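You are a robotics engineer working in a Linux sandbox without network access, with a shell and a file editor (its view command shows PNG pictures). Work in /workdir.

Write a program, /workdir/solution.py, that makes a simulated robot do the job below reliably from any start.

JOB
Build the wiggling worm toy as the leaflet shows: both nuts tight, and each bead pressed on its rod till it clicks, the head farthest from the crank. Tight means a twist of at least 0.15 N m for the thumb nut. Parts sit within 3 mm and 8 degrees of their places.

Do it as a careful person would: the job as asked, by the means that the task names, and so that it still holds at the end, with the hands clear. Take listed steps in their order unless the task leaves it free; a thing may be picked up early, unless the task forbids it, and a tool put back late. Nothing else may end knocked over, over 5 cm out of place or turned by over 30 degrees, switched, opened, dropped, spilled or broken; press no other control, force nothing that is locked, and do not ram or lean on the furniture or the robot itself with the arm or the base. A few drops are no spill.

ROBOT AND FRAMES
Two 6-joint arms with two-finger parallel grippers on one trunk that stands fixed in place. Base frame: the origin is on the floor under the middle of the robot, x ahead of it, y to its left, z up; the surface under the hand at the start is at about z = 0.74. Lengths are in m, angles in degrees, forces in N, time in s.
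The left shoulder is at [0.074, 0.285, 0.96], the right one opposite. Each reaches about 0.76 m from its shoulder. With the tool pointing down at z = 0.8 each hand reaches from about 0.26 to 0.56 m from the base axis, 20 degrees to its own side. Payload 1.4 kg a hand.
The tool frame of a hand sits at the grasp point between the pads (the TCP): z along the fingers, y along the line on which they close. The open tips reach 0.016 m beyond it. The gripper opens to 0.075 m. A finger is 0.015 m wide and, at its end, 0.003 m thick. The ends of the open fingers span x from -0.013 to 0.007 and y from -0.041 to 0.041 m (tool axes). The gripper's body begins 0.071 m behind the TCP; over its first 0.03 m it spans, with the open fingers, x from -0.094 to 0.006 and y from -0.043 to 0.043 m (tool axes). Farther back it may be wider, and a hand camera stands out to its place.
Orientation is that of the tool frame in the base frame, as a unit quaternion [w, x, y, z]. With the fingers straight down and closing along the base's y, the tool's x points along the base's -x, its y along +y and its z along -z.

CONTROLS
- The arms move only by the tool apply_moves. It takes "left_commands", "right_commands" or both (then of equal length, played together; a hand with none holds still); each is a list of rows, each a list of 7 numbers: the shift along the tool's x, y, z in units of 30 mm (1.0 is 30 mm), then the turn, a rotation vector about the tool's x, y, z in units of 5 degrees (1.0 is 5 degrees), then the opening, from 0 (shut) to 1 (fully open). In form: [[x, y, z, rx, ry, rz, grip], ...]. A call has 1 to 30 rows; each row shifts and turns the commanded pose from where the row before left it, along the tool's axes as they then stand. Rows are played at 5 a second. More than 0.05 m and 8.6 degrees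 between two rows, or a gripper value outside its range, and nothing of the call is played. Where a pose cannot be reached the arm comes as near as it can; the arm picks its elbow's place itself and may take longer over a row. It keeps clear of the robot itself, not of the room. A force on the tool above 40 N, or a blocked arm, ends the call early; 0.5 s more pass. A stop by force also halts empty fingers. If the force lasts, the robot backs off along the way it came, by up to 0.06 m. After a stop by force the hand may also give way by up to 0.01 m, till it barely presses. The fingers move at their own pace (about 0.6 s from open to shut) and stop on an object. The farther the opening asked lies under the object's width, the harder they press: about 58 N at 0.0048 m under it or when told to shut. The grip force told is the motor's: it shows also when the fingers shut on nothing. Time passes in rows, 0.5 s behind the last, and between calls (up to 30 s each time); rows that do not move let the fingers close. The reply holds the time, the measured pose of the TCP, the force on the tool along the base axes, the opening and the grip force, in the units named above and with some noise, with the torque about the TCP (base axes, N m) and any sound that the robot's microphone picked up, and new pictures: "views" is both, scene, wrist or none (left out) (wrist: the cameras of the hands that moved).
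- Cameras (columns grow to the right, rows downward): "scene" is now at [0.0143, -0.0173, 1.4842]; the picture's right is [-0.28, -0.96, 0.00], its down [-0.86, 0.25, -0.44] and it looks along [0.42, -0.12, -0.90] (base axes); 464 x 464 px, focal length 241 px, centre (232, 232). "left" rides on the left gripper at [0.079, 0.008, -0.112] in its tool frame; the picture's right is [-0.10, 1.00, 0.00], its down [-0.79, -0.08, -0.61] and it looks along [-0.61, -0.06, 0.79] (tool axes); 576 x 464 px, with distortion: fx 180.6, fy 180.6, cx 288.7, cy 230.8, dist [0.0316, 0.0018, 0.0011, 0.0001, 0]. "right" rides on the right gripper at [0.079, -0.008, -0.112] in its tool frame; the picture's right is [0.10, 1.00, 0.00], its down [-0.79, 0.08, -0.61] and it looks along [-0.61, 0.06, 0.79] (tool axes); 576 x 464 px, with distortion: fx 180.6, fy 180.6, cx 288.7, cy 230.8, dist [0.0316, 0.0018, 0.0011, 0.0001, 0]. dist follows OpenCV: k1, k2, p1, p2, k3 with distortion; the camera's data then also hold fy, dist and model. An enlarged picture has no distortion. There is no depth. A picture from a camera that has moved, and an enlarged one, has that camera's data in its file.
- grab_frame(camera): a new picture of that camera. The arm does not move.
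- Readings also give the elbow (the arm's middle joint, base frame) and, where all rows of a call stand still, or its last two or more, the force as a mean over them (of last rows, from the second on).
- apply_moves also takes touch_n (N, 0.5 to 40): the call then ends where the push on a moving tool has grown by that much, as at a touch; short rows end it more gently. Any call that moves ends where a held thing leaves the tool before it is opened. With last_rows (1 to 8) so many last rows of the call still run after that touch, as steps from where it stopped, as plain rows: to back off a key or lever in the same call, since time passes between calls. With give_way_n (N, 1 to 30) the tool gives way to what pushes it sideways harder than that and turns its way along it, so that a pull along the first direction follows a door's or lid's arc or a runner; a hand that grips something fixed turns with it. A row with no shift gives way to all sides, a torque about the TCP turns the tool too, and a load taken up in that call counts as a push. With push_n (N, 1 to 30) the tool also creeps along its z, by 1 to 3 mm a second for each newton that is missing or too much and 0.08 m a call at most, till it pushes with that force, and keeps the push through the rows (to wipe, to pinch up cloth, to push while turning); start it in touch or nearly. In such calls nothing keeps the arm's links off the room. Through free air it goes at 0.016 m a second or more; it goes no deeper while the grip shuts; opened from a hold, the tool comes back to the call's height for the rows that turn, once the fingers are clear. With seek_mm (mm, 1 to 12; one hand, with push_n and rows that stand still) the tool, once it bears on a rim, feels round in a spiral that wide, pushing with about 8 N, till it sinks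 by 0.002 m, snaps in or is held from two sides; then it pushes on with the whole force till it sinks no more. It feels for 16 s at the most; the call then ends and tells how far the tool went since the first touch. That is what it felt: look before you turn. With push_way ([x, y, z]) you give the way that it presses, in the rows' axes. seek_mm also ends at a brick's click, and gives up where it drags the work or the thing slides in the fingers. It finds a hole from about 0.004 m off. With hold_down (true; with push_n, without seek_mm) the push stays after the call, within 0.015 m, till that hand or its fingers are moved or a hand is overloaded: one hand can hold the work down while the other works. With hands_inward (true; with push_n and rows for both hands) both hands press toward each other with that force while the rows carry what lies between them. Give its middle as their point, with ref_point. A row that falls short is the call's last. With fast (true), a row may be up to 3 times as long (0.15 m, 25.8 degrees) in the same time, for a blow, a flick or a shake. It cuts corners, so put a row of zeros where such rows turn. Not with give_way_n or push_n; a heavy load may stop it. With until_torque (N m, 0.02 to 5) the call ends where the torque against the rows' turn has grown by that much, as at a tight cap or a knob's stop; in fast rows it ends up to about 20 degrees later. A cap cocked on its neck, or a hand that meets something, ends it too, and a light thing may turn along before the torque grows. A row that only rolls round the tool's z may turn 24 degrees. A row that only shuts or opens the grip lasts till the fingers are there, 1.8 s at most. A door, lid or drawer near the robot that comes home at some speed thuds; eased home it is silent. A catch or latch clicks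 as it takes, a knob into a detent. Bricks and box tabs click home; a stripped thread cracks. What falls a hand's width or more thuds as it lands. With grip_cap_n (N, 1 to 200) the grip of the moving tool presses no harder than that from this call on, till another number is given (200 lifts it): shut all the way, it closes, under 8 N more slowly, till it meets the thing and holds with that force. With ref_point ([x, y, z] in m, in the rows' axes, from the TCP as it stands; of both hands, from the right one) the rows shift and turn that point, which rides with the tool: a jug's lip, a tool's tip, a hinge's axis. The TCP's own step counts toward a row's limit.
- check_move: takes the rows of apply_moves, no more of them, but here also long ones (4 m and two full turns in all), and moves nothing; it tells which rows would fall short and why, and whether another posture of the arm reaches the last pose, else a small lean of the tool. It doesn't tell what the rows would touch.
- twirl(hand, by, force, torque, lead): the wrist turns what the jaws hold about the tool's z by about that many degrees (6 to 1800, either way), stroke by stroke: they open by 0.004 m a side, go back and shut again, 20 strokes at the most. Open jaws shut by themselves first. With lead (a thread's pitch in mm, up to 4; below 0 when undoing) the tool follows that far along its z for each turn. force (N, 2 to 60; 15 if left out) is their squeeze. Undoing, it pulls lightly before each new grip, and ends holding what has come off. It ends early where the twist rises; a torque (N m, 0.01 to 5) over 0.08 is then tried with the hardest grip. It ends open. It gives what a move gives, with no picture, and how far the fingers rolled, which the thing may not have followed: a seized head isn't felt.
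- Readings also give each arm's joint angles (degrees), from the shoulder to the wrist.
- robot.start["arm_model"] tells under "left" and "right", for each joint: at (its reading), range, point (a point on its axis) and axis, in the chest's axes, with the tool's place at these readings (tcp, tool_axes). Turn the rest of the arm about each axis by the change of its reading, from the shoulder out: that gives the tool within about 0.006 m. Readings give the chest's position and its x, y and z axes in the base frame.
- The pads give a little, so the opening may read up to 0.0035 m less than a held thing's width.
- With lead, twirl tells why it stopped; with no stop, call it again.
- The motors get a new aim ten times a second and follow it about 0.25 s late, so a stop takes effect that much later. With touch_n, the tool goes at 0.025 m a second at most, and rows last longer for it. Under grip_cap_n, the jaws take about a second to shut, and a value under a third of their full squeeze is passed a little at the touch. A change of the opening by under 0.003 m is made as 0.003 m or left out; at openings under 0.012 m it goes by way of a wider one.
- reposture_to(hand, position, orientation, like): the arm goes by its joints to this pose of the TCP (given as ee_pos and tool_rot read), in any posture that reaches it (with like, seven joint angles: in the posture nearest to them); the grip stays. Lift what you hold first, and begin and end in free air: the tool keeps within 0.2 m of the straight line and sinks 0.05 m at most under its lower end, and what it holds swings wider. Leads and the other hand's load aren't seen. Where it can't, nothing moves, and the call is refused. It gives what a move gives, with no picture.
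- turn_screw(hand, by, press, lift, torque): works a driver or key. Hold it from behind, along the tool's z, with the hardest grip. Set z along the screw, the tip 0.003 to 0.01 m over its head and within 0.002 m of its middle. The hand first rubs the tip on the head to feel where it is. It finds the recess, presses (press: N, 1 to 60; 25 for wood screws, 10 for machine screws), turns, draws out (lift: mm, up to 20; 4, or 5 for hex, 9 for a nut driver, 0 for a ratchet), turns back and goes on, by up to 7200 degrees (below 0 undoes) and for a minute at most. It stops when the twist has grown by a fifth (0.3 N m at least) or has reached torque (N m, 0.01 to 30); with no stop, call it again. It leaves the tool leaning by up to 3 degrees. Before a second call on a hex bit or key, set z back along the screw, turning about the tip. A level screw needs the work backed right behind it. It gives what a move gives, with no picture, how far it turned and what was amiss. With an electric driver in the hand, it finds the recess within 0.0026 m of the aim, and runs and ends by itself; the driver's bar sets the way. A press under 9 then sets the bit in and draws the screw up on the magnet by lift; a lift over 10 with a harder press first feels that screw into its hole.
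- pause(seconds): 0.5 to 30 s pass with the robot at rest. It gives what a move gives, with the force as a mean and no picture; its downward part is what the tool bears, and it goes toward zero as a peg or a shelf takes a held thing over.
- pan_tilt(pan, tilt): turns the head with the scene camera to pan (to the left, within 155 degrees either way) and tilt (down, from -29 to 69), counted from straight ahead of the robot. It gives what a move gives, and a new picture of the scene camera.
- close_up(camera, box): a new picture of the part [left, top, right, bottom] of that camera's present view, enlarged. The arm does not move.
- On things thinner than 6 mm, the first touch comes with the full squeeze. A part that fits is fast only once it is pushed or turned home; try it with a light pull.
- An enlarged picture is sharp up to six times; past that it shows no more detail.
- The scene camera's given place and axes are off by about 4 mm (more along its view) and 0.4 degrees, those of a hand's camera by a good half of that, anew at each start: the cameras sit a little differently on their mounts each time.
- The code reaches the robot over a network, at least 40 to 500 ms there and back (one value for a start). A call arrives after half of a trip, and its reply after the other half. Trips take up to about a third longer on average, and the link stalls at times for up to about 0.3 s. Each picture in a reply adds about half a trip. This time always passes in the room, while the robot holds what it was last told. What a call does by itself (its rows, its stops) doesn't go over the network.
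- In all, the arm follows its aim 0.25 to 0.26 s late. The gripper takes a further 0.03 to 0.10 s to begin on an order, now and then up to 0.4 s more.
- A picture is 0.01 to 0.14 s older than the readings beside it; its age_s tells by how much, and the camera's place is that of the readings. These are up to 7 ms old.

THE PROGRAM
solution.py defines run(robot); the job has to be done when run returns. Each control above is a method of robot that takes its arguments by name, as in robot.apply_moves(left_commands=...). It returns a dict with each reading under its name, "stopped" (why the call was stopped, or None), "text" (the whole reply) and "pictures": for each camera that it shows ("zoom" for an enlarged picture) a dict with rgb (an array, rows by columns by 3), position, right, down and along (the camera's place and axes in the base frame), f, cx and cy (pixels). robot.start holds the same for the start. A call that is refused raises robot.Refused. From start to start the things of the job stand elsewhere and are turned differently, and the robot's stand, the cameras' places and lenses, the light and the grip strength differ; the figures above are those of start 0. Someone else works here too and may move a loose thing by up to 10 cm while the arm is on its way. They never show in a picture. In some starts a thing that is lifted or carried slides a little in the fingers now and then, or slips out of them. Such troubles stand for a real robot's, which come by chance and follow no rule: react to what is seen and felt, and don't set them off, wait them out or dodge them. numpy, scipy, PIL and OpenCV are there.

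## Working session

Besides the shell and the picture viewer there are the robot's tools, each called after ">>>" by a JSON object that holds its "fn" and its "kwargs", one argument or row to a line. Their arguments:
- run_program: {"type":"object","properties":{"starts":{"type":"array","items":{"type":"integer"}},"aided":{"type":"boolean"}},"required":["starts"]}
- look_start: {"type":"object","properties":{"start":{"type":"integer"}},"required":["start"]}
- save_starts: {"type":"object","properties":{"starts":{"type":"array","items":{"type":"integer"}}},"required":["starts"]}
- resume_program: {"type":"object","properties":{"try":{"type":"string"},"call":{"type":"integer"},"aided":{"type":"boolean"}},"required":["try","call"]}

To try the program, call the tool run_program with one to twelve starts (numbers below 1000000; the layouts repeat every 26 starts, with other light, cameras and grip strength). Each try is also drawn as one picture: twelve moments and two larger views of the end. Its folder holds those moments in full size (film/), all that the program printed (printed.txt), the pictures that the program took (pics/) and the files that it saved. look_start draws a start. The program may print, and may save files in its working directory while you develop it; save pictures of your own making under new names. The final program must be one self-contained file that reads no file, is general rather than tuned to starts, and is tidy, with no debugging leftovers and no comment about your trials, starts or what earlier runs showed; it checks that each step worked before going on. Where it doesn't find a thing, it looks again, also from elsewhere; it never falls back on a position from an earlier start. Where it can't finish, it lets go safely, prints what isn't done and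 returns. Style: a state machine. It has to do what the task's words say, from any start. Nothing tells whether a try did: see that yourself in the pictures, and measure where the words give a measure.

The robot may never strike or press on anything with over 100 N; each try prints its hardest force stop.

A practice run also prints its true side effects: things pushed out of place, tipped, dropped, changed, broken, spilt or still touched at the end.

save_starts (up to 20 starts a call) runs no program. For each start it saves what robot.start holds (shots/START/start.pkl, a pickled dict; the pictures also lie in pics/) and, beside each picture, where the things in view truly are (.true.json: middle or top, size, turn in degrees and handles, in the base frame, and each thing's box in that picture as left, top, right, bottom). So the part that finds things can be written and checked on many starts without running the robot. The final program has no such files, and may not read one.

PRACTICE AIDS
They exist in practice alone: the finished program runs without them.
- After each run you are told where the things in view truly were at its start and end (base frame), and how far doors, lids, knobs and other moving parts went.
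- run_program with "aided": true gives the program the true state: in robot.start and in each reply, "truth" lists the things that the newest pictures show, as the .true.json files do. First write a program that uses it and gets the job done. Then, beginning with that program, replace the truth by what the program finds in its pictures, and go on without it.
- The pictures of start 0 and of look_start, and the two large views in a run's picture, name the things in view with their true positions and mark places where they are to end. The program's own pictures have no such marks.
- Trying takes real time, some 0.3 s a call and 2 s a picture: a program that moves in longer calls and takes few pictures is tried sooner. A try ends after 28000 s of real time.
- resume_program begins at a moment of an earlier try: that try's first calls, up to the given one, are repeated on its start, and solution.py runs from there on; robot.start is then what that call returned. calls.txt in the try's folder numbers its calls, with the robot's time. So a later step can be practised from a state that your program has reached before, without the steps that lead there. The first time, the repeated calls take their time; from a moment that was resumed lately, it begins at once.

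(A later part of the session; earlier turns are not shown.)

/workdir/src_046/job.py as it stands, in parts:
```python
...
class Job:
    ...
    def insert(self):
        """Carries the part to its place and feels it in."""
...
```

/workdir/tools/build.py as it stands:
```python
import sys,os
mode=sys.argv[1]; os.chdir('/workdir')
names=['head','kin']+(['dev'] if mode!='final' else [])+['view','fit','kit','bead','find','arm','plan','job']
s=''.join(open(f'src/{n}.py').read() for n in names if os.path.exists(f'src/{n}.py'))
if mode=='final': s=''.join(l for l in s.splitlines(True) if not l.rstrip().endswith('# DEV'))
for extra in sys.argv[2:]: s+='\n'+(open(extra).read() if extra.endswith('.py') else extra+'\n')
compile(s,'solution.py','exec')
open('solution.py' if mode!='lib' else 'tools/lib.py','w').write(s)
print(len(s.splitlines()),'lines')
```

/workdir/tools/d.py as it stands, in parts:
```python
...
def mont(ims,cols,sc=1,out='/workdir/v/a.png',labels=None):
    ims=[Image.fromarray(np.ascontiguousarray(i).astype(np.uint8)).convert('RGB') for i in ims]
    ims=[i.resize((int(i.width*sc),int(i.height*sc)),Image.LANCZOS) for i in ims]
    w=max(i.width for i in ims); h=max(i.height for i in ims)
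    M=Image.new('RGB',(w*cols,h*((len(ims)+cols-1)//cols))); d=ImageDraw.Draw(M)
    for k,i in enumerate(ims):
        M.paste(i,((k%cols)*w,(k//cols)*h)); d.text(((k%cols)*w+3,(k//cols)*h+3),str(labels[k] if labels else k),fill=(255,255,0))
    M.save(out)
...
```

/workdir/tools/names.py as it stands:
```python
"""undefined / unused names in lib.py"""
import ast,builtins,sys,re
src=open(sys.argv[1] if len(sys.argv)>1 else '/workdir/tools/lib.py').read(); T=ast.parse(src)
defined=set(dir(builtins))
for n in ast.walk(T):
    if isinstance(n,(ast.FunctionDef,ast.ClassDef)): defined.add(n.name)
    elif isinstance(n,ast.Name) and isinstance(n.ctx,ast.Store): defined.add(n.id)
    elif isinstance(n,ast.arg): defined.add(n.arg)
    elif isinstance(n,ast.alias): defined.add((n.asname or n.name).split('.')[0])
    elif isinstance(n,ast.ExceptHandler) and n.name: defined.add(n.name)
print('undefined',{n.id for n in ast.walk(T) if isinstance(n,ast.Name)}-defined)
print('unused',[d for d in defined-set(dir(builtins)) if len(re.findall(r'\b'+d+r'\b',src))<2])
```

View /workdir/v/a.png

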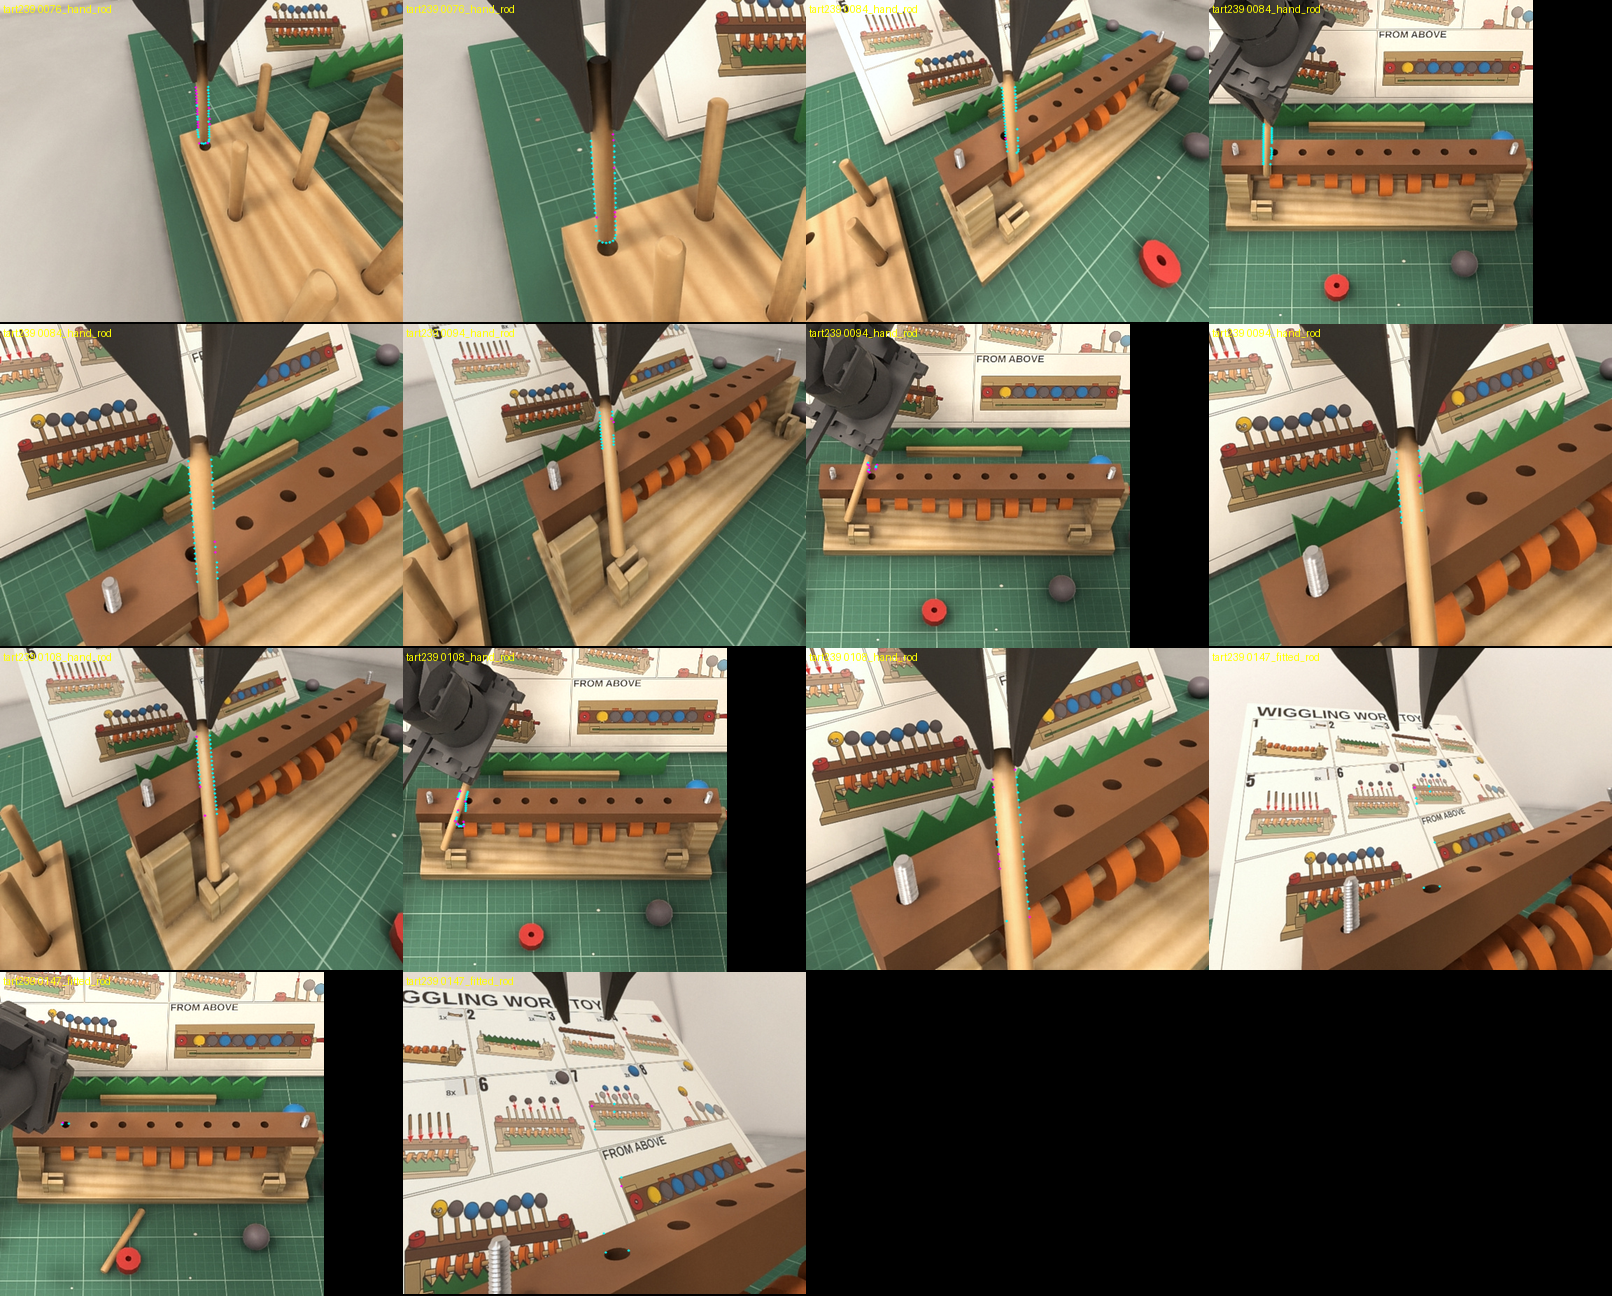

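```bash
cd /workdir && python3 tools/build.py final && python3 tools/names.py solution.py; grep -n "DEV\|log(\|dbg(" solution.py | head; python3 -c "import solution; print(solution.run)"; rm -rf __pycache__; ls STOP 2>/dev/null
```

```text
2544 lines
undefined set()
unused ['inspect', 'set_down', '__call__', 'examine', 'give_up', 'calibrate', '__getitem__', 'approach', 'release', 'recover', '__matmul__', 'screw', 'choose']
263:    grey = np.log(view.img[..., 0] + view.img[..., 1] + view.img[..., 2] + 10)
731:    ways, tone = spread_ways(3000), np.log(view.img.sum(2) + 20)
<function run at 0x7f8754b6bb00>
```

>>> {"fn": "run_program", "kwargs": {
  "starts": [248,249,250,251,253,254,255,256,257,258,260,261]
}}

```text
start 248: the program ran to its end; ended at 2216 s after 1349 calls; force stops 0; side effects: none; picture: runs/046_start248/film.png
truly, at the start (base frame, m): guide bar middle [0.26, -0.009, 0.758], turned 88.0 degrees; grass card middle [0.51, -0.113, 0.773], turned -90.0 degrees; push rod middle [0.32, 0.154, 0.791], turned -90.0 degrees; push rod middle [0.37, 0.154, 0.791], turned -90.0 degrees; push rod middle [0.42, 0.154, 0.791], turned -90.0 degrees; push rod middle [0.47, 0.154, 0.791], turned -90.0 degrees; push rod middle [0.32, 0.106, 0.791], turned -90.0 degrees; push rod middle [0.37, 0.106, 0.791], turned -90.0 degrees; push rod middle [0.42, 0.106, 0.791], turned -90.0 degrees; push rod middle [0.47, 0.106, 0.791], turned -90.0 degrees; thumb nut middle [0.207, -0.235, 0.752], turned 137.0 degrees; thumb nut middle [0.321, -0.297, 0.755], turned -166.0 degrees; head bead middle [0.379, -0.412, 0.762], turned -150.0 degrees; body bead middle [0.389, -0.32, 0.762], turned 60.0 degrees; body bead middle [0.48, -0.413, 0.762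], turned -90.0 degrees; body bead middle [0.321, -0.079, 0.762], turned -108.0 degrees
truly, at the end (base frame, m): guide bar middle [0.412, -0.112, 0.832], turned 90.0 degrees; grass card middle [0.38, -0.112, 0.784], turned -90.0 degrees; push rod middle [0.413, -0.157, 0.854], turned -135.0 degrees; push rod middle [0.413, -0.007, 0.857], turned -139.0 degrees; push rod middle [0.412, -0.037, 0.855], turned -125.0 degrees; push rod middle [0.413, -0.097, 0.845], turned -127.0 degrees; push rod middle [0.412, -0.217, 0.855], turned -135.0 degrees; push rod middle [0.413, -0.187, 0.857], turned -134.0 degrees; push rod middle [0.413, -0.127, 0.848], turned -115.0 degrees; push rod middle [0.412, -0.068, 0.849], turned -117.0 degrees; thumb nut middle [0.413, -0.258, 0.847], turned 49.0 degrees; thumb nut middle [0.411, 0.034, 0.847], turned -157.0 degrees; head bead middle [0.414, -0.007, 0.897], turned -89.0 degrees; body bead middle [0.414, -0.097, 0.885], turned 93.0 degrees; body bead middle [0.412, -0.069, 0.888], turned 3.0 degrees; body bead middle [0.412, -0.037, 0.894], turned -97.0 degrees
The toy is built.

start 249: the program ran to its end; ended at 2481 s after 1632 calls; force stops 0; side effects: none; picture: runs/046_start249/film.png
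truly, at the start (base frame, m): guide bar middle [0.265, 0.037, 0.758], turned -90.0 degrees; grass card middle [0.51, 0.037, 0.773], turned -90.0 degrees; push rod middle [0.32, 0.304, 0.791], turned -90.0 degrees; push rod middle [0.37, 0.304, 0.791], turned -90.0 degrees; push rod middle [0.42, 0.304, 0.791], turned -90.0 degrees; push rod middle [0.47, 0.304, 0.791], turned -90.0 degrees; push rod middle [0.32, 0.256, 0.791], turned -90.0 degrees; push rod middle [0.37, 0.256, 0.791], turned -90.0 degrees; push rod middle [0.42, 0.256, 0.791], turned -90.0 degrees; push rod middle [0.47, 0.256, 0.791], turned -90.0 degrees; thumb nut middle [0.321, -0.122, 0.755], turned -49.0 degrees; thumb nut middle [0.331, -0.06, 0.755], turned -43.0 degrees; head bead middle [0.407, -0.286, 0.762], turned 0.0 degrees; body bead middle [0.216, -0.072, 0.762], turned 99.0 degrees; body bead middle [0.527, -0.269, 0.762], turned -2.0 degrees; body bead middle [0.37, -0.237, 0.762], turned 35.0 degrees
truly, at the end (base frame, m): guide bar middle [0.408, 0.038, 0.832], turned -89.0 degrees; grass card middle [0.375, 0.037, 0.784], turned -89.0 degrees; push rod middle [0.405, 0.142, 0.857], turned 87.0 degrees; push rod middle [0.406, 0.083, 0.848], turned -104.0 degrees; push rod middle [0.407, 0.022, 0.849], turned -104.0 degrees; push rod middle [0.409, -0.037, 0.857], turned -134.0 degrees; push rod middle [0.406, 0.113, 0.853], turned -104.0 degrees; push rod middle [0.408, 0.053, 0.845], turned -104.0 degrees; push rod middle [0.409, -0.008, 0.855], turned -104.0 degrees; push rod middle [0.408, -0.067, 0.853], turned -134.0 degrees; thumb nut middle [0.408, -0.108, 0.847], turned -82.0 degrees; thumb nut middle [0.405, 0.184, 0.847], turned -5.0 degrees; head bead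 middle [0.403, 0.142, 0.897], turned -89.0 degrees; body bead middle [0.408, -0.067, 0.893], turned 147.0 degrees; body bead middle [0.406, 0.021, 0.888], turned 74.0 degrees; body bead middle [0.406, 0.113, 0.893], turned 63.0 degrees
The toy is built.

start 250: the program ran to its end; ended at 2244 s after 1432 calls; force stops 0; side effects: none; picture: runs/046_start250/film.png
truly, at the start (base frame, m): guide bar middle [0.265, 0.037, 0.758], turned -90.0 degrees; grass card middle [0.51, 0.037, 0.773], turned -90.0 degrees; push rod middle [0.32, 0.304, 0.791], turned -90.0 degrees; push rod middle [0.37, 0.304, 0.791], turned -90.0 degrees; push rod middle [0.42, 0.304, 0.791], turned -90.0 degrees; push rod middle [0.47, 0.304, 0.791], turned -90.0 degrees; push rod middle [0.32, 0.256, 0.791], turned -90.0 degrees; push rod middle [0.37, 0.256, 0.791], turned -90.0 degrees; push rod middle [0.42, 0.256, 0.791], turned -90.0 degrees; push rod middle [0.47, 0.256, 0.791], turned -90.0 degrees; thumb nut middle [0.207, 0.048, 0.752], turned -116.0 degrees; thumb nut middle [0.412, -0.213, 0.755], turned -91.0 degrees; head bead middle [0.457, -0.328, 0.753], turned -79.0 degrees; body bead middle [0.23, -0.215, 0.762], turned 33.0 degrees; body bead middle [0.542, -0.266, 0.762], turned -177.0 degrees; body bead middle [0.378, -0.16, 0.762], turned 72.0 degrees
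truly, at the end (base frame, m): guide bar middle [0.408, 0.035, 0.832], turned -90.0 degrees; grass card middle [0.375, 0.035, 0.784], turned -90.0 degrees; push rod middle [0.407, 0.14, 0.857], turned -108.0 degrees; push rod middle [0.407, 0.08, 0.848], turned -102.0 degrees; push rod middle [0.408, -0.011, 0.854], turned -124.0 degrees; push rod middle [0.408, -0.07, 0.854], turned -132.0 degrees; push rod middle [0.407, 0.11, 0.854], turned -94.0 degrees; push rod middle [0.408, 0.049, 0.845], turned -104.0 degrees; push rod middle [0.408, 0.019, 0.848], turned -105.0 degrees; push rod middle [0.407, -0.04, 0.857], turned -135.0 degrees; thumb nut middle [0.407, -0.111, 0.847], turned 3.0 degrees; thumb nut middle [0.407, 0.181, 0.847], turned -49.0 degrees; head bead middle [0.406, 0.14, 0.897], turned -91.0 degrees; body bead middle [0.408, -0.011, 0.894], turned 88.0 degrees; body bead middle [0.406, 0.08, 0.887], turned -98.0 degrees; body bead middle [0.409, -0.071, 0.893], turned 76.0 degrees
The toy is built.

start 251: the program ran to its end; ended at 2069 s after 1708 calls; force stops 0; side effects: none; picture: runs/046_start251/film.png
truly, at the start (base frame, m): guide bar middle [0.365, -0.063, 0.758], turned -90.0 degrees; grass card middle [0.61, -0.063, 0.773], turned -90.0 degrees; push rod middle [0.42, 0.204, 0.791], turned -90.0 degrees; push rod middle [0.47, 0.204, 0.791], turned -90.0 degrees; push rod middle [0.52, 0.204, 0.791], turned -90.0 degrees; push rod middle [0.57, 0.204, 0.791], turned -90.0 degrees; push rod middle [0.42, 0.156, 0.791], turned -90.0 degrees; push rod middle [0.47, 0.156, 0.791], turned -90.0 degrees; push rod middle [0.52, 0.156, 0.791], turned -90.0 degrees; push rod middle [0.57, 0.156, 0.791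], turned -90.0 degrees; thumb nut middle [0.419, 0.04, 0.755], turned -108.0 degrees; thumb nut middle [0.41, -0.206, 0.755], turned 5.0 degrees; head bead middle [0.457, -0.409, 0.753], turned -133.0 degrees; body bead middle [0.324, -0.26, 0.762], turned 131.0 degrees; body bead middle [0.58, -0.363, 0.762], turned -90.0 degrees; body bead middle [0.483, -0.256, 0.762], turned 172.0 degrees
truly, at the end (base frame, m): guide bar middle [0.508, -0.059, 0.832], turned -90.0 degrees; grass card middle [0.475, -0.059, 0.784], turned -90.0 degrees; push rod middle [0.509, -0.134, 0.857], turned -140.0 degrees; push rod middle [0.506, 0.046, 0.857], turned -143.0 degrees; push rod middle [0.506, -0.014, 0.848], turned -107.0 degrees; push rod middle [0.508, -0.074, 0.848], turned -139.0 degrees; push rod middle [0.508, -0.165, 0.854], turned -114.0 degrees; push rod middle [0.507, 0.016, 0.854], turned -105.0 degrees; push rod middle [0.508, -0.044, 0.845], turned -111.0 degrees; push rod middle [0.508, -0.104, 0.854], turned -105.0 degrees; thumb nut middle [0.506, 0.088, 0.847], turned -110.0 degrees; thumb nut middle [0.508, -0.204, 0.847], turned -6.0 degrees; head bead middle [0.506, 0.046, 0.897], turned -91.0 degrees; body bead middle [0.509, -0.044, 0.885], turned 143.0 degrees; body bead middle [0.504, -0.014, 0.888], turned -16.0 degrees; body bead middle [0.507, -0.105, 0.893], turned 144.0 degrees
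take: something is in the fingers' way
The toy is built.

start 253: the program ran to its end; ended at 2086 s after 1633 calls; force stops 0; side effects: none; picture: runs/046_start253/film.png
truly, at the start (base frame, m): guide bar middle [0.365, -0.063, 0.758], turned -90.0 degrees; grass card middle [0.61, -0.063, 0.773], turned -90.0 degrees; push rod middle [0.42, 0.204, 0.791], turned -90.0 degrees; push rod middle [0.47, 0.204, 0.791], turned -90.0 degrees; push rod middle [0.52, 0.204, 0.791], turned -90.0 degrees; push rod middle [0.57, 0.204, 0.791], turned -90.0 degrees; push rod middle [0.42, 0.156, 0.791], turned -90.0 degrees; push rod middle [0.47, 0.156, 0.791], turned -90.0 degrees; push rod middle [0.52, 0.156, 0.791], turned -90.0 degrees; push rod middle [0.57, 0.156, 0.791], turned -90.0 degrees; thumb nut middle [0.423, -0.018, 0.755], turned 90.0 degrees; thumb nut middle [0.307, -0.046, 0.752], turned -13.0 degrees; body bead middle [0.388, -0.328, 0.762], turned -69.0 degrees; body bead middle [0.609, -0.365, 0.762], turned -113.0 degrees; body bead middle [0.318, -0.136, 0.762], turned -102.0 degrees; body bead middle [0.325, -0.466, 0.754], turned 159.0 degrees
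truly, at the end (base frame, m): guide bar middle [0.507, -0.058, 0.832], turned -89.0 degrees; grass card middle [0.475, -0.058, 0.784], turned -89.0 degrees; push rod middle [0.505, 0.048, 0.857], turned -101.0 degrees; push rod middle [0.505, 0.018, 0.854], turned -104.0 degrees; push rod middle [0.505, -0.012, 0.848], turned -102.0 degrees; push rod middle [0.507, -0.072, 0.848], turned -108.0 degrees; push rod middle [0.507, -0.163, 0.854], turned -116.0 degrees; push rod middle [0.507, -0.132, 0.857], turned -115.0 degrees; push rod middle [0.508, -0.102, 0.854], turned -125.0 degrees; push rod middle [0.507, -0.043, 0.845], turned -102.0 degrees; thumb nut middle [0.504, 0.089, 0.847], turned 99.0 degrees; thumb nut middle [0.508, -0.203, 0.847], turned -83.0 degrees; head bead middle [0.503, 0.048, 0.897], turned -88.0 degrees; body bead middle [0.508, -0.1, 0.894], turned -19.0 degrees; body bead middle [0.507, -0.071, 0.888], turned -6.0 degrees; body bead middle [0.506, -0.163, 0.894], turned -85.0 degrees
The toy is built.

start 254: the program ran to its end; ended at 1897 s after 1355 calls; force stops 0; side effects: none; picture: runs/046_start254/film.png
truly, at the start (base frame, m): guide bar middle [0.265, 0.037, 0.758], turned -90.0 degrees; grass card middle [0.51, 0.037, 0.773], turned -90.0 degrees; push rod middle [0.32, 0.304, 0.791], turned -90.0 degrees; push rod middle [0.37, 0.304, 0.791], turned -90.0 degrees; push rod middle [0.42, 0.304, 0.791], turned -90.0 degrees; push rod middle [0.47, 0.304, 0.791], turned -90.0 degrees; push rod middle [0.32, 0.256, 0.791], turned -90.0 degrees; push rod middle [0.37, 0.256, 0.791], turned -90.0 degrees; push rod middle [0.42, 0.256, 0.791], turned -90.0 degrees; push rod middle [0.47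, 0.256, 0.791], turned -90.0 degrees; thumb nut middle [0.217, 0.034, 0.755], turned -137.0 degrees; thumb nut middle [0.201, -0.022, 0.746], turned -69.0 degrees; head bead middle [0.547, -0.282, 0.762], turned 136.0 degrees; body bead middle [0.325, -0.014, 0.762], turned 167.0 degrees; body bead middle [0.48, -0.263, 0.762], turned -90.0 degrees; body bead middle [0.406, -0.18, 0.762], turned -70.0 degrees
truly, at the end (base frame, m): guide bar middle [0.408, 0.038, 0.832], turned -88.0 degrees; grass card middle [0.376, 0.037, 0.784], turned -88.0 degrees; push rod middle [0.404, 0.143, 0.857], turned -49.0 degrees; push rod middle [0.405, 0.083, 0.849], turned -109.0 degrees; push rod middle [0.41, -0.007, 0.854], turned -118.0 degrees; push rod middle [0.411, -0.066, 0.855], turned -133.0 degrees; push rod middle [0.405, 0.112, 0.855], turned -87.0 degrees; push rod middle [0.408, 0.053, 0.845], turned -85.0 degrees; push rod middle [0.409, 0.023, 0.848], turned -103.0 degrees; push rod middle [0.411, -0.036, 0.857], turned -133.0 degrees; thumb nut middle [0.402, 0.185, 0.847], turned 129.0 degrees; thumb nut middle [0.413, -0.107, 0.847], turned -125.0 degrees; head bead middle [0.405, 0.143, 0.897], turned -88.0 degrees; body bead middle [0.405, 0.11, 0.894], turned -174.0 degrees; body bead middle [0.409, 0.022, 0.887], turned 2.0 degrees; body bead middle [0.411, -0.066, 0.894], turned -84.0 degrees
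The toy is built.

start 255: the program ran to its end; ended at 1959 s after 1496 calls; force stops 0; side effects: none; picture: runs/046_start255/film.png
truly, at the start (base frame, m): guide bar middle [0.365, -0.063, 0.758], turned -90.0 degrees; grass card middle [0.61, -0.063, 0.773], turned -90.0 degrees; push rod middle [0.42, 0.204, 0.791], turned -90.0 degrees; push rod middle [0.47, 0.204, 0.791], turned -90.0 degrees; push rod middle [0.52, 0.204, 0.791], turned -90.0 degrees; push rod middle [0.57, 0.204, 0.791], turned -90.0 degrees; push rod middle [0.42, 0.156, 0.791], turned -90.0 degrees; push rod middle [0.47, 0.156, 0.791], turned -90.0 degrees; push rod middle [0.52, 0.156, 0.791], turned -90.0 degrees; push rod middle [0.57, 0.156, 0.791], turned -90.0 degrees; thumb nut middle [0.309, -0.089, 0.753], turned -167.0 degrees; thumb nut middle [0.639, -0.336, 0.755], turned -122.0 degrees; head bead middle [0.628, -0.384, 0.762], turned 65.0 degrees; body bead middle [0.418, -0.205, 0.762], turned -166.0 degrees; body bead middle [0.338, -0.352, 0.762], turned -105.0 degrees; body bead middle [0.385, -0.363, 0.762], turned -90.0 degrees
truly, at the end (base frame, m): guide bar middle [0.507, -0.059, 0.832], turned -90.0 degrees; grass card middle [0.475, -0.058, 0.784], turned -90.0 degrees; push rod middle [0.507, 0.046, 0.857], turned 40.0 degrees; push rod middle [0.507, 0.015, 0.854], turned -107.0 degrees; push rod middle [0.507, -0.014, 0.848], turned -104.0 degrees; push rod middle [0.508, -0.074, 0.848], turned -134.0 degrees; push rod middle [0.506, -0.164, 0.854], turned -126.0 degrees; push rod middle [0.506, -0.134, 0.857], turned -120.0 degrees; push rod middle [0.507, -0.105, 0.854], turned -130.0 degrees; push rod middle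 [0.507, -0.044, 0.845], turned -103.0 degrees; thumb nut middle [0.506, -0.204, 0.847], turned 111.0 degrees; thumb nut middle [0.508, 0.088, 0.847], turned -96.0 degrees; head bead middle [0.506, 0.046, 0.897], turned -89.0 degrees; body bead middle [0.506, 0.014, 0.893], turned -134.0 degrees; body bead middle [0.505, -0.014, 0.887], turned -12.0 degrees; body bead middle [0.506, -0.106, 0.894], turned -57.0 degrees
The toy is built.

start 256: the program ran to its end; ended at 1707 s after 1428 calls; force stops 0; side effects: none; picture: runs/046_start256/film.png
truly, at the start (base frame, m): guide bar middle [0.34, 0.042, 0.758], turned -84.0 degrees; grass card middle [0.61, -0.063, 0.773], turned -90.0 degrees; push rod middle [0.42, 0.204, 0.791], turned -90.0 degrees; push rod middle [0.47, 0.204, 0.791], turned -90.0 degrees; push rod middle [0.52, 0.204, 0.791], turned -90.0 degrees; push rod middle [0.57, 0.204, 0.791], turned -90.0 degrees; push rod middle [0.42, 0.156, 0.791], turned -90.0 degrees; push rod middle [0.47, 0.156, 0.791], turned -90.0 degrees; push rod middle [0.52, 0.156, 0.791], turned -90.0 degrees; push rod middle [0.57, 0.156, 0.791], turned -90.0 degrees; thumb nut middle [0.349, -0.179, 0.755], turned 159.0 degrees; thumb nut middle [0.431, -0.165, 0.755], turned -93.0 degrees; head bead middle [0.515, -0.363, 0.762], turned -90.0 degrees; body bead middle [0.434, -0.06, 0.762], turned 108.0 degrees; body bead middle [0.58, -0.363, 0.762], turned -90.0 degrees; body bead middle [0.429, -0.248, 0.762], turned -125.0 degrees
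truly, at the end (base frame, m): guide bar middle [0.511, -0.06, 0.832], turned -89.0 degrees; grass card middle [0.479, -0.06, 0.784], turned -89.0 degrees; push rod middle [0.509, 0.045, 0.857], turned -165.0 degrees; push rod middle [0.51, 0.015, 0.854], turned -105.0 degrees; push rod middle [0.51, -0.015, 0.848], turned -103.0 degrees; push rod middle [0.512, -0.074, 0.848], turned -111.0 degrees; push rod middle [0.513, -0.165, 0.854], turned -118.0 degrees; push rod middle [0.512, -0.134, 0.857], turned -126.0 degrees; push rod middle [0.512, -0.106, 0.854], turned -119.0 degrees; push rod middle [0.512, -0.044, 0.845], turned -99.0 degrees; thumb nut middle [0.508, 0.087, 0.847], turned -170.0 degrees; thumb nut middle [0.514, -0.205, 0.847], turned -125.0 degrees; head bead middle [0.508, 0.045, 0.897], turned -88.0 degrees; body bead middle [0.509, 0.015, 0.894], turned 118.0 degrees; body bead middle [0.51, -0.016, 0.888], turned -14.0 degrees; body bead middle [0.512, -0.044, 0.885], turned -75.0 degrees
The toy is built.

start 257: the program ran to its end; ended at 1930 s after 1554 calls; force stops 0; side effects: none; picture: runs/046_start257/film.png
truly, at the start (base frame, m): guide bar middle [0.315, -0.113, 0.758], turned -90.0 degrees; grass card middle [0.56, -0.113, 0.773], turned -90.0 degrees; push rod middle [0.37, 0.154, 0.791], turned -90.0 degrees; push rod middle [0.42, 0.154, 0.791], turned -90.0 degrees; push rod middle [0.47, 0.154, 0.791], turned -90.0 degrees; push rod middle [0.52, 0.154, 0.791], turned -90.0 degrees; push rod middle [0.37, 0.106, 0.791], turned -90.0 degrees; push rod middle [0.42, 0.106, 0.791], turned -90.0 degrees; push rod middle [0.47, 0.106, 0.791], turned -90.0 degrees; push rod middle [0.52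, 0.106, 0.791], turned -90.0 degrees; thumb nut middle [0.367, -0.104, 0.755], turned 6.0 degrees; thumb nut middle [0.269, -0.141, 0.755], turned 169.0 degrees; head bead middle [0.345, -0.434, 0.762], turned 122.0 degrees; body bead middle [0.436, -0.33, 0.762], turned -138.0 degrees; body bead middle [0.279, -0.319, 0.762], turned -153.0 degrees; body bead middle [0.251, -0.255, 0.753], turned -90.0 degrees
truly, at the end (base frame, m): guide bar middle [0.456, -0.109, 0.832], turned -89.0 degrees; grass card middle [0.424, -0.11, 0.784], turned -89.0 degrees; push rod middle [0.457, -0.154, 0.854], turned -134.0 degrees; push rod middle [0.457, -0.125, 0.848], turned -121.0 degrees; push rod middle [0.454, -0.035, 0.854], turned -105.0 degrees; push rod middle [0.456, -0.094, 0.845], turned -119.0 degrees; push rod middle [0.456, -0.214, 0.854], turned -134.0 degrees; push rod middle [0.458, -0.184, 0.857], turned -134.0 degrees; push rod middle [0.454, -0.004, 0.857], turned -43.0 degrees; push rod middle [0.455, -0.065, 0.848], turned -112.0 degrees; thumb nut middle [0.454, 0.037, 0.847], turned -22.0 degrees; thumb nut middle [0.457, -0.255, 0.847], turned 95.0 degrees; head bead middle [0.453, -0.004, 0.897], turned -86.0 degrees; body bead middle [0.458, -0.094, 0.885], turned -121.0 degrees; body bead middle [0.454, -0.064, 0.888], turned 163.0 degrees; body bead middle [0.458, -0.153, 0.894], turned -47.0 degrees
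The toy is built.

start 258: the program ran to its end; ended at 2323 s after 1534 calls; force stops 0; side effects: none; picture: runs/046_start258/film.png
truly, at the start (base frame, m): guide bar middle [0.265, 0.037, 0.758], turned -90.0 degrees; grass card middle [0.51, 0.037, 0.773], turned -90.0 degrees; push rod middle [0.32, 0.304, 0.791], turned -90.0 degrees; push rod middle [0.37, 0.304, 0.791], turned -90.0 degrees; push rod middle [0.42, 0.304, 0.791], turned -90.0 degrees; push rod middle [0.47, 0.304, 0.791], turned -90.0 degrees; push rod middle [0.32, 0.256, 0.791], turned -90.0 degrees; push rod middle [0.37, 0.256, 0.791], turned -90.0 degrees; push rod middle [0.42, 0.256, 0.791], turned -90.0 degrees; push rod middle [0.47, 0.256, 0.791], turned -90.0 degrees; thumb nut middle [0.21, -0.023, 0.753], turned -77.0 degrees; thumb nut middle [0.311, -0.094, 0.755], turned 102.0 degrees; head bead middle [0.556, -0.278, 0.762], turned 137.0 degrees; body bead middle [0.326, -0.176, 0.762], turned 75.0 degrees; body bead middle [0.48, -0.263, 0.762], turned -90.0 degrees; body bead middle [0.532, -0.228, 0.762], turned 90.0 degrees
truly, at the end (base frame, m): guide bar middle [0.407, 0.041, 0.832], turned -88.0 degrees; grass card middle [0.375, 0.039, 0.784], turned -88.0 degrees; push rod middle [0.402, 0.146, 0.857], turned -43.0 degrees; push rod middle [0.404, 0.085, 0.848], turned -133.0 degrees; push rod middle [0.409, -0.004, 0.854], turned -134.0 degrees; push rod middle [0.41, -0.065, 0.854], turned -133.0 degrees; push rod middle [0.403, 0.115, 0.854], turned -104.0 degrees; push rod middle [0.406, 0.056, 0.845], turned -93.0 degrees; push rod middle [0.408, 0.026, 0.848], turned -73.0 degrees; push rod middle [0.409, -0.034,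 0.857], turned -133.0 degrees; thumb nut middle [0.413, -0.105, 0.847], turned -155.0 degrees; thumb nut middle [0.401, 0.186, 0.847], turned 146.0 degrees; head bead middle [0.4, 0.146, 0.897], turned -85.0 degrees; body bead middle [0.403, 0.114, 0.894], turned 96.0 degrees; body bead middle [0.408, 0.026, 0.888], turned 14.0 degrees; body bead middle [0.406, 0.056, 0.885], turned 132.0 degrees
The toy is built.

start 260: the program ran to its end; ended at 2567 s after 1600 calls; force stops 0; side effects: none; picture: runs/046_start260/film.png
truly, at the start (base frame, m): guide bar middle [0.215, -0.063, 0.758], turned -90.0 degrees; grass card middle [0.46, -0.063, 0.773], turned -90.0 degrees; push rod middle [0.27, 0.204, 0.791], turned -90.0 degrees; push rod middle [0.32, 0.204, 0.791], turned -90.0 degrees; push rod middle [0.37, 0.204, 0.791], turned -90.0 degrees; push rod middle [0.42, 0.204, 0.791], turned -90.0 degrees; push rod middle [0.27, 0.156, 0.791], turned -90.0 degrees; push rod middle [0.32, 0.156, 0.791], turned -90.0 degrees; push rod middle [0.37, 0.156, 0.791], turned -90.0 degrees; push rod middle [0.42, 0.156, 0.791], turned -90.0 degrees; thumb nut middle [0.277, -0.093, 0.755], turned 32.0 degrees; thumb nut middle [0.184, -0.257, 0.755], turned -65.0 degrees; head bead middle [0.346, -0.449, 0.753], turned 133.0 degrees; body bead middle [0.261, -0.27, 0.762], turned 123.0 degrees; body bead middle [0.43, -0.363, 0.762], turned -90.0 degrees; body bead middle [0.285, -0.16, 0.762], turned 21.0 degrees
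truly, at the end (base frame, m): guide bar middle [0.353, -0.059, 0.832], turned -90.0 degrees; grass card middle [0.322, -0.058, 0.784], turned -90.0 degrees; push rod middle [0.353, 0.016, 0.853], turned -105.0 degrees; push rod middle [0.353, 0.046, 0.857], turned 165.0 degrees; push rod middle [0.353, -0.013, 0.847], turned -109.0 degrees; push rod middle [0.354, -0.103, 0.855], turned -138.0 degrees; push rod middle [0.353, -0.164, 0.853], turned -108.0 degrees; push rod middle [0.353, -0.073, 0.849], turned -136.0 degrees; push rod middle [0.354, -0.044, 0.845], turned -98.0 degrees; push rod middle [0.352, -0.134, 0.857], turned -118.0 degrees; thumb nut middle [0.354, 0.088, 0.847], turned 52.0 degrees; thumb nut middle [0.354, -0.204, 0.847], turned 37.0 degrees; head bead middle [0.352, 0.046, 0.897], turned -88.0 degrees; body bead middle [0.355, -0.044, 0.885], turned 99.0 degrees; body bead middle [0.351, -0.073, 0.888], turned 1.0 degrees; body bead middle [0.355, -0.103, 0.894], turned -69.0 degrees
The toy is built.

start 261: the program ran to its end; ended at 2216 s after 1655 calls; force stops 0; side effects: none; picture: runs/046_start261/film.png
truly, at the start (base frame, m): guide bar middle [0.364, -0.057, 0.758], turned 88.0 degrees; grass card middle [0.61, -0.113, 0.773], turned -90.0 degrees; push rod middle [0.42, 0.154, 0.791], turned -90.0 degrees; push rod middle [0.47, 0.154, 0.791], turned -90.0 degrees; push rod middle [0.52, 0.154, 0.791], turned -90.0 degrees; push rod middle [0.57, 0.154, 0.791], turned -90.0 degrees; push rod middle [0.42, 0.106, 0.791], turned -90.0 degrees; push rod middle [0.47, 0.106, 0.791], turned -90.0 degrees; push rod middle [0.52, 0.106, 0.791], turned -90.0 degrees; push rod middle [0.57, 0.106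, 0.791], turned -90.0 degrees; thumb nut middle [0.428, -0.23, 0.755], turned -89.0 degrees; thumb nut middle [0.307, -0.227, 0.752], turned -8.0 degrees; head bead middle [0.607, -0.423, 0.762], turned 87.0 degrees; body bead middle [0.421, -0.121, 0.762], turned -6.0 degrees; body bead middle [0.668, -0.415, 0.762], turned -148.0 degrees; body bead middle [0.406, -0.303, 0.762], turned -75.0 degrees
truly, at the end (base frame, m): guide bar middle [0.502, -0.104, 0.832], turned 88.0 degrees; grass card middle [0.471, -0.103, 0.784], turned -91.0 degrees; push rod middle [0.502, -0.149, 0.854], turned -136.0 degrees; push rod middle [0.503, -0.119, 0.848], turned -137.0 degrees; push rod middle [0.502, -0.089, 0.845], turned -123.0 degrees; push rod middle [0.503, -0.06, 0.848], turned -128.0 degrees; push rod middle [0.499, -0.21, 0.854], turned -116.0 degrees; push rod middle [0.499, -0.179, 0.857], turned -139.0 degrees; push rod middle [0.504, -0.029, 0.854], turned -104.0 degrees; push rod middle [0.506, 0.001, 0.857], turned -15.0 degrees; thumb nut middle [0.506, 0.043, 0.847], turned -171.0 degrees; thumb nut middle [0.499, -0.249, 0.847], turned -86.0 degrees; head bead middle [0.506, 0.001, 0.897], turned -91.0 degrees; body bead middle [0.503, -0.029, 0.894], turned -7.0 degrees; body bead middle [0.498, -0.179, 0.897], turned -51.0 degrees; body bead middle [0.502, -0.149, 0.894], turned -29.0 degrees
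press: the bead doesn't click
The toy is built.
```

```bash
cd /workdir && cp solution.py solution_046.py && ls runs/046_start261 runs/046_start261/film | head -40; python3 -c "
from PIL import Image
print(Image.open('runs/046_start261/film.png').size)"
```

```text
runs/046_start261:
calls.txt
film
film.png
pics
printed.txt
solution.py

runs/046_start261/film:
00_0s.png
01_56s.png
02_122s.png
03_192s.png
04_311s.png
05_486s.png
06_748s.png
07_925s.png
08_1137s.png
09_1402s.png
10_1822s.png
11_2216s.png
(1280, 1000)
```

View /workdir/runs/046_start261/film.png

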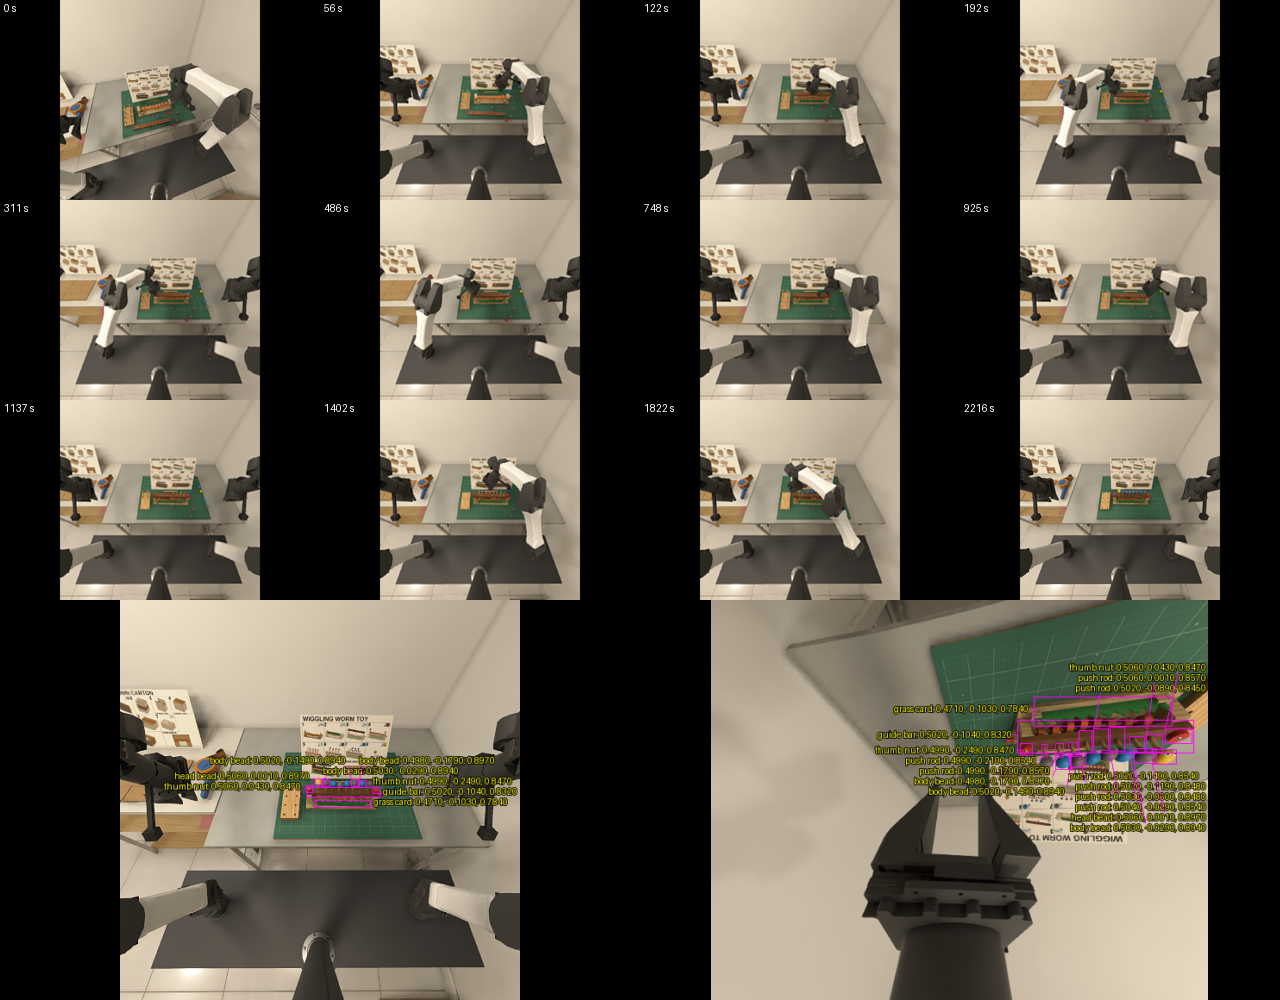

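```bash
cd /workdir && ls runs/046_start261/pics | tail -8; ls runs/046_start261/pics | wc -l; tail -5 runs/046_start261/calls.txt; cat tools/d.py | head -40
```

```text
988_zoom.json
988_zoom.png
990_zoom.json
990_zoom.png
995_zoom.json
995_zoom.png
998_zoom.json
998_zoom.png
1510
1651 2209.1 s apply_moves
1652 2210.6 s apply_moves
1653 2215.2 s apply_moves
1654 2215.4 s close_up
1655 2215.7 s close_up
import pickle,sys,numpy as np,cv2
from PIL import Image,ImageDraw
np.set_printoptions(precision=2,suppress=True,linewidth=200)
def load(r): return pickle.load(open(f'/workdir/runs/{r}/data.pkl','rb'))
def mont(ims,cols,sc=1,out='/workdir/v/a.png',labels=None):
    ims=[Image.fromarray(np.ascontiguousarray(i).astype(np.uint8)).convert('RGB') for i in ims]
    ims=[i.resize((int(i.width*sc),int(i.height*sc)),Image.LANCZOS) for i in ims]
    w=max(i.width for i in ims); h=max(i.height for i in ims)
    M=Image.new('RGB',(w*cols,h*((len(ims)+cols-1)//cols))); d=ImageDraw.Draw(M)
    for k,i in enumerate(ims):
        M.paste(i,((k%cols)*w,(k//cols)*h)); d.text(((k%cols)*w+3,(k//cols)*h+3),str(labels[k] if labels else k),fill=(255,255,0))
    M.save(out)
def draw(view,fit=None,pts=None,sc=2,crop=None):
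    im=cv2.resize(view.rgb,None,fx=sc,fy=sc,interpolation=cv2.INTER_CUBIC)
    def dot(p,c): cv2.circle(im,tuple(int(round(x)) for x in np.clip((np.array(p)+.5)*sc*8-4,-1e5,1e5)),10,c,-1,cv2.LINE_AA,3)
    if pts is not None:
        for p in view.project(pts): dot(p,(255,0,255))
    if fit is not None and fit.count:
        k=0
        for v,rows,found in fit.marks:
            if v is view:
                for p,g in zip(found,fit.good[k:]): dot(p,(0,255,255) if g else (255,0,0))
            k+=len(rows)
    if crop is not None:
        u,v=view.project(crop[0])*sc; h=crop[1]; im=cv2.getRectSubPix(im,(2*h,2*h),(float(u),float(v)))
    return im
```

```bash
cd /workdir && cat > tools/ends.py <<'E'
import sys,glob,os
sys.path.insert(0,'/workdir/tools')
from d import *
ims=[];lab=[]
for r in sorted(glob.glob('/workdir/runs/'+sys.argv[1])):
    fs=sorted(glob.glob(r+'/pics/*_zoom.png'),key=lambda f:int(os.path.basename(f).split('_')[0]))
    sq=[f for f in fs[-30:] if Image.open(f).size==(464,464)][-2:]
    a=[np.array(Image.open(f).convert('RGB'))[90:400] for f in sq[::-1]]
    ims.append(np.hstack(a)); lab.append(r[-8:]+' '+os.path.basename(sq[-1]))
mont(ims,2,0.85,labels=lab)
E
python3 tools/ends.py '046_*'; du -sh runs; df -h . | tail -1
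```

```text
29G	runs
/dev/vda        252G   30G   52G  37% /
```

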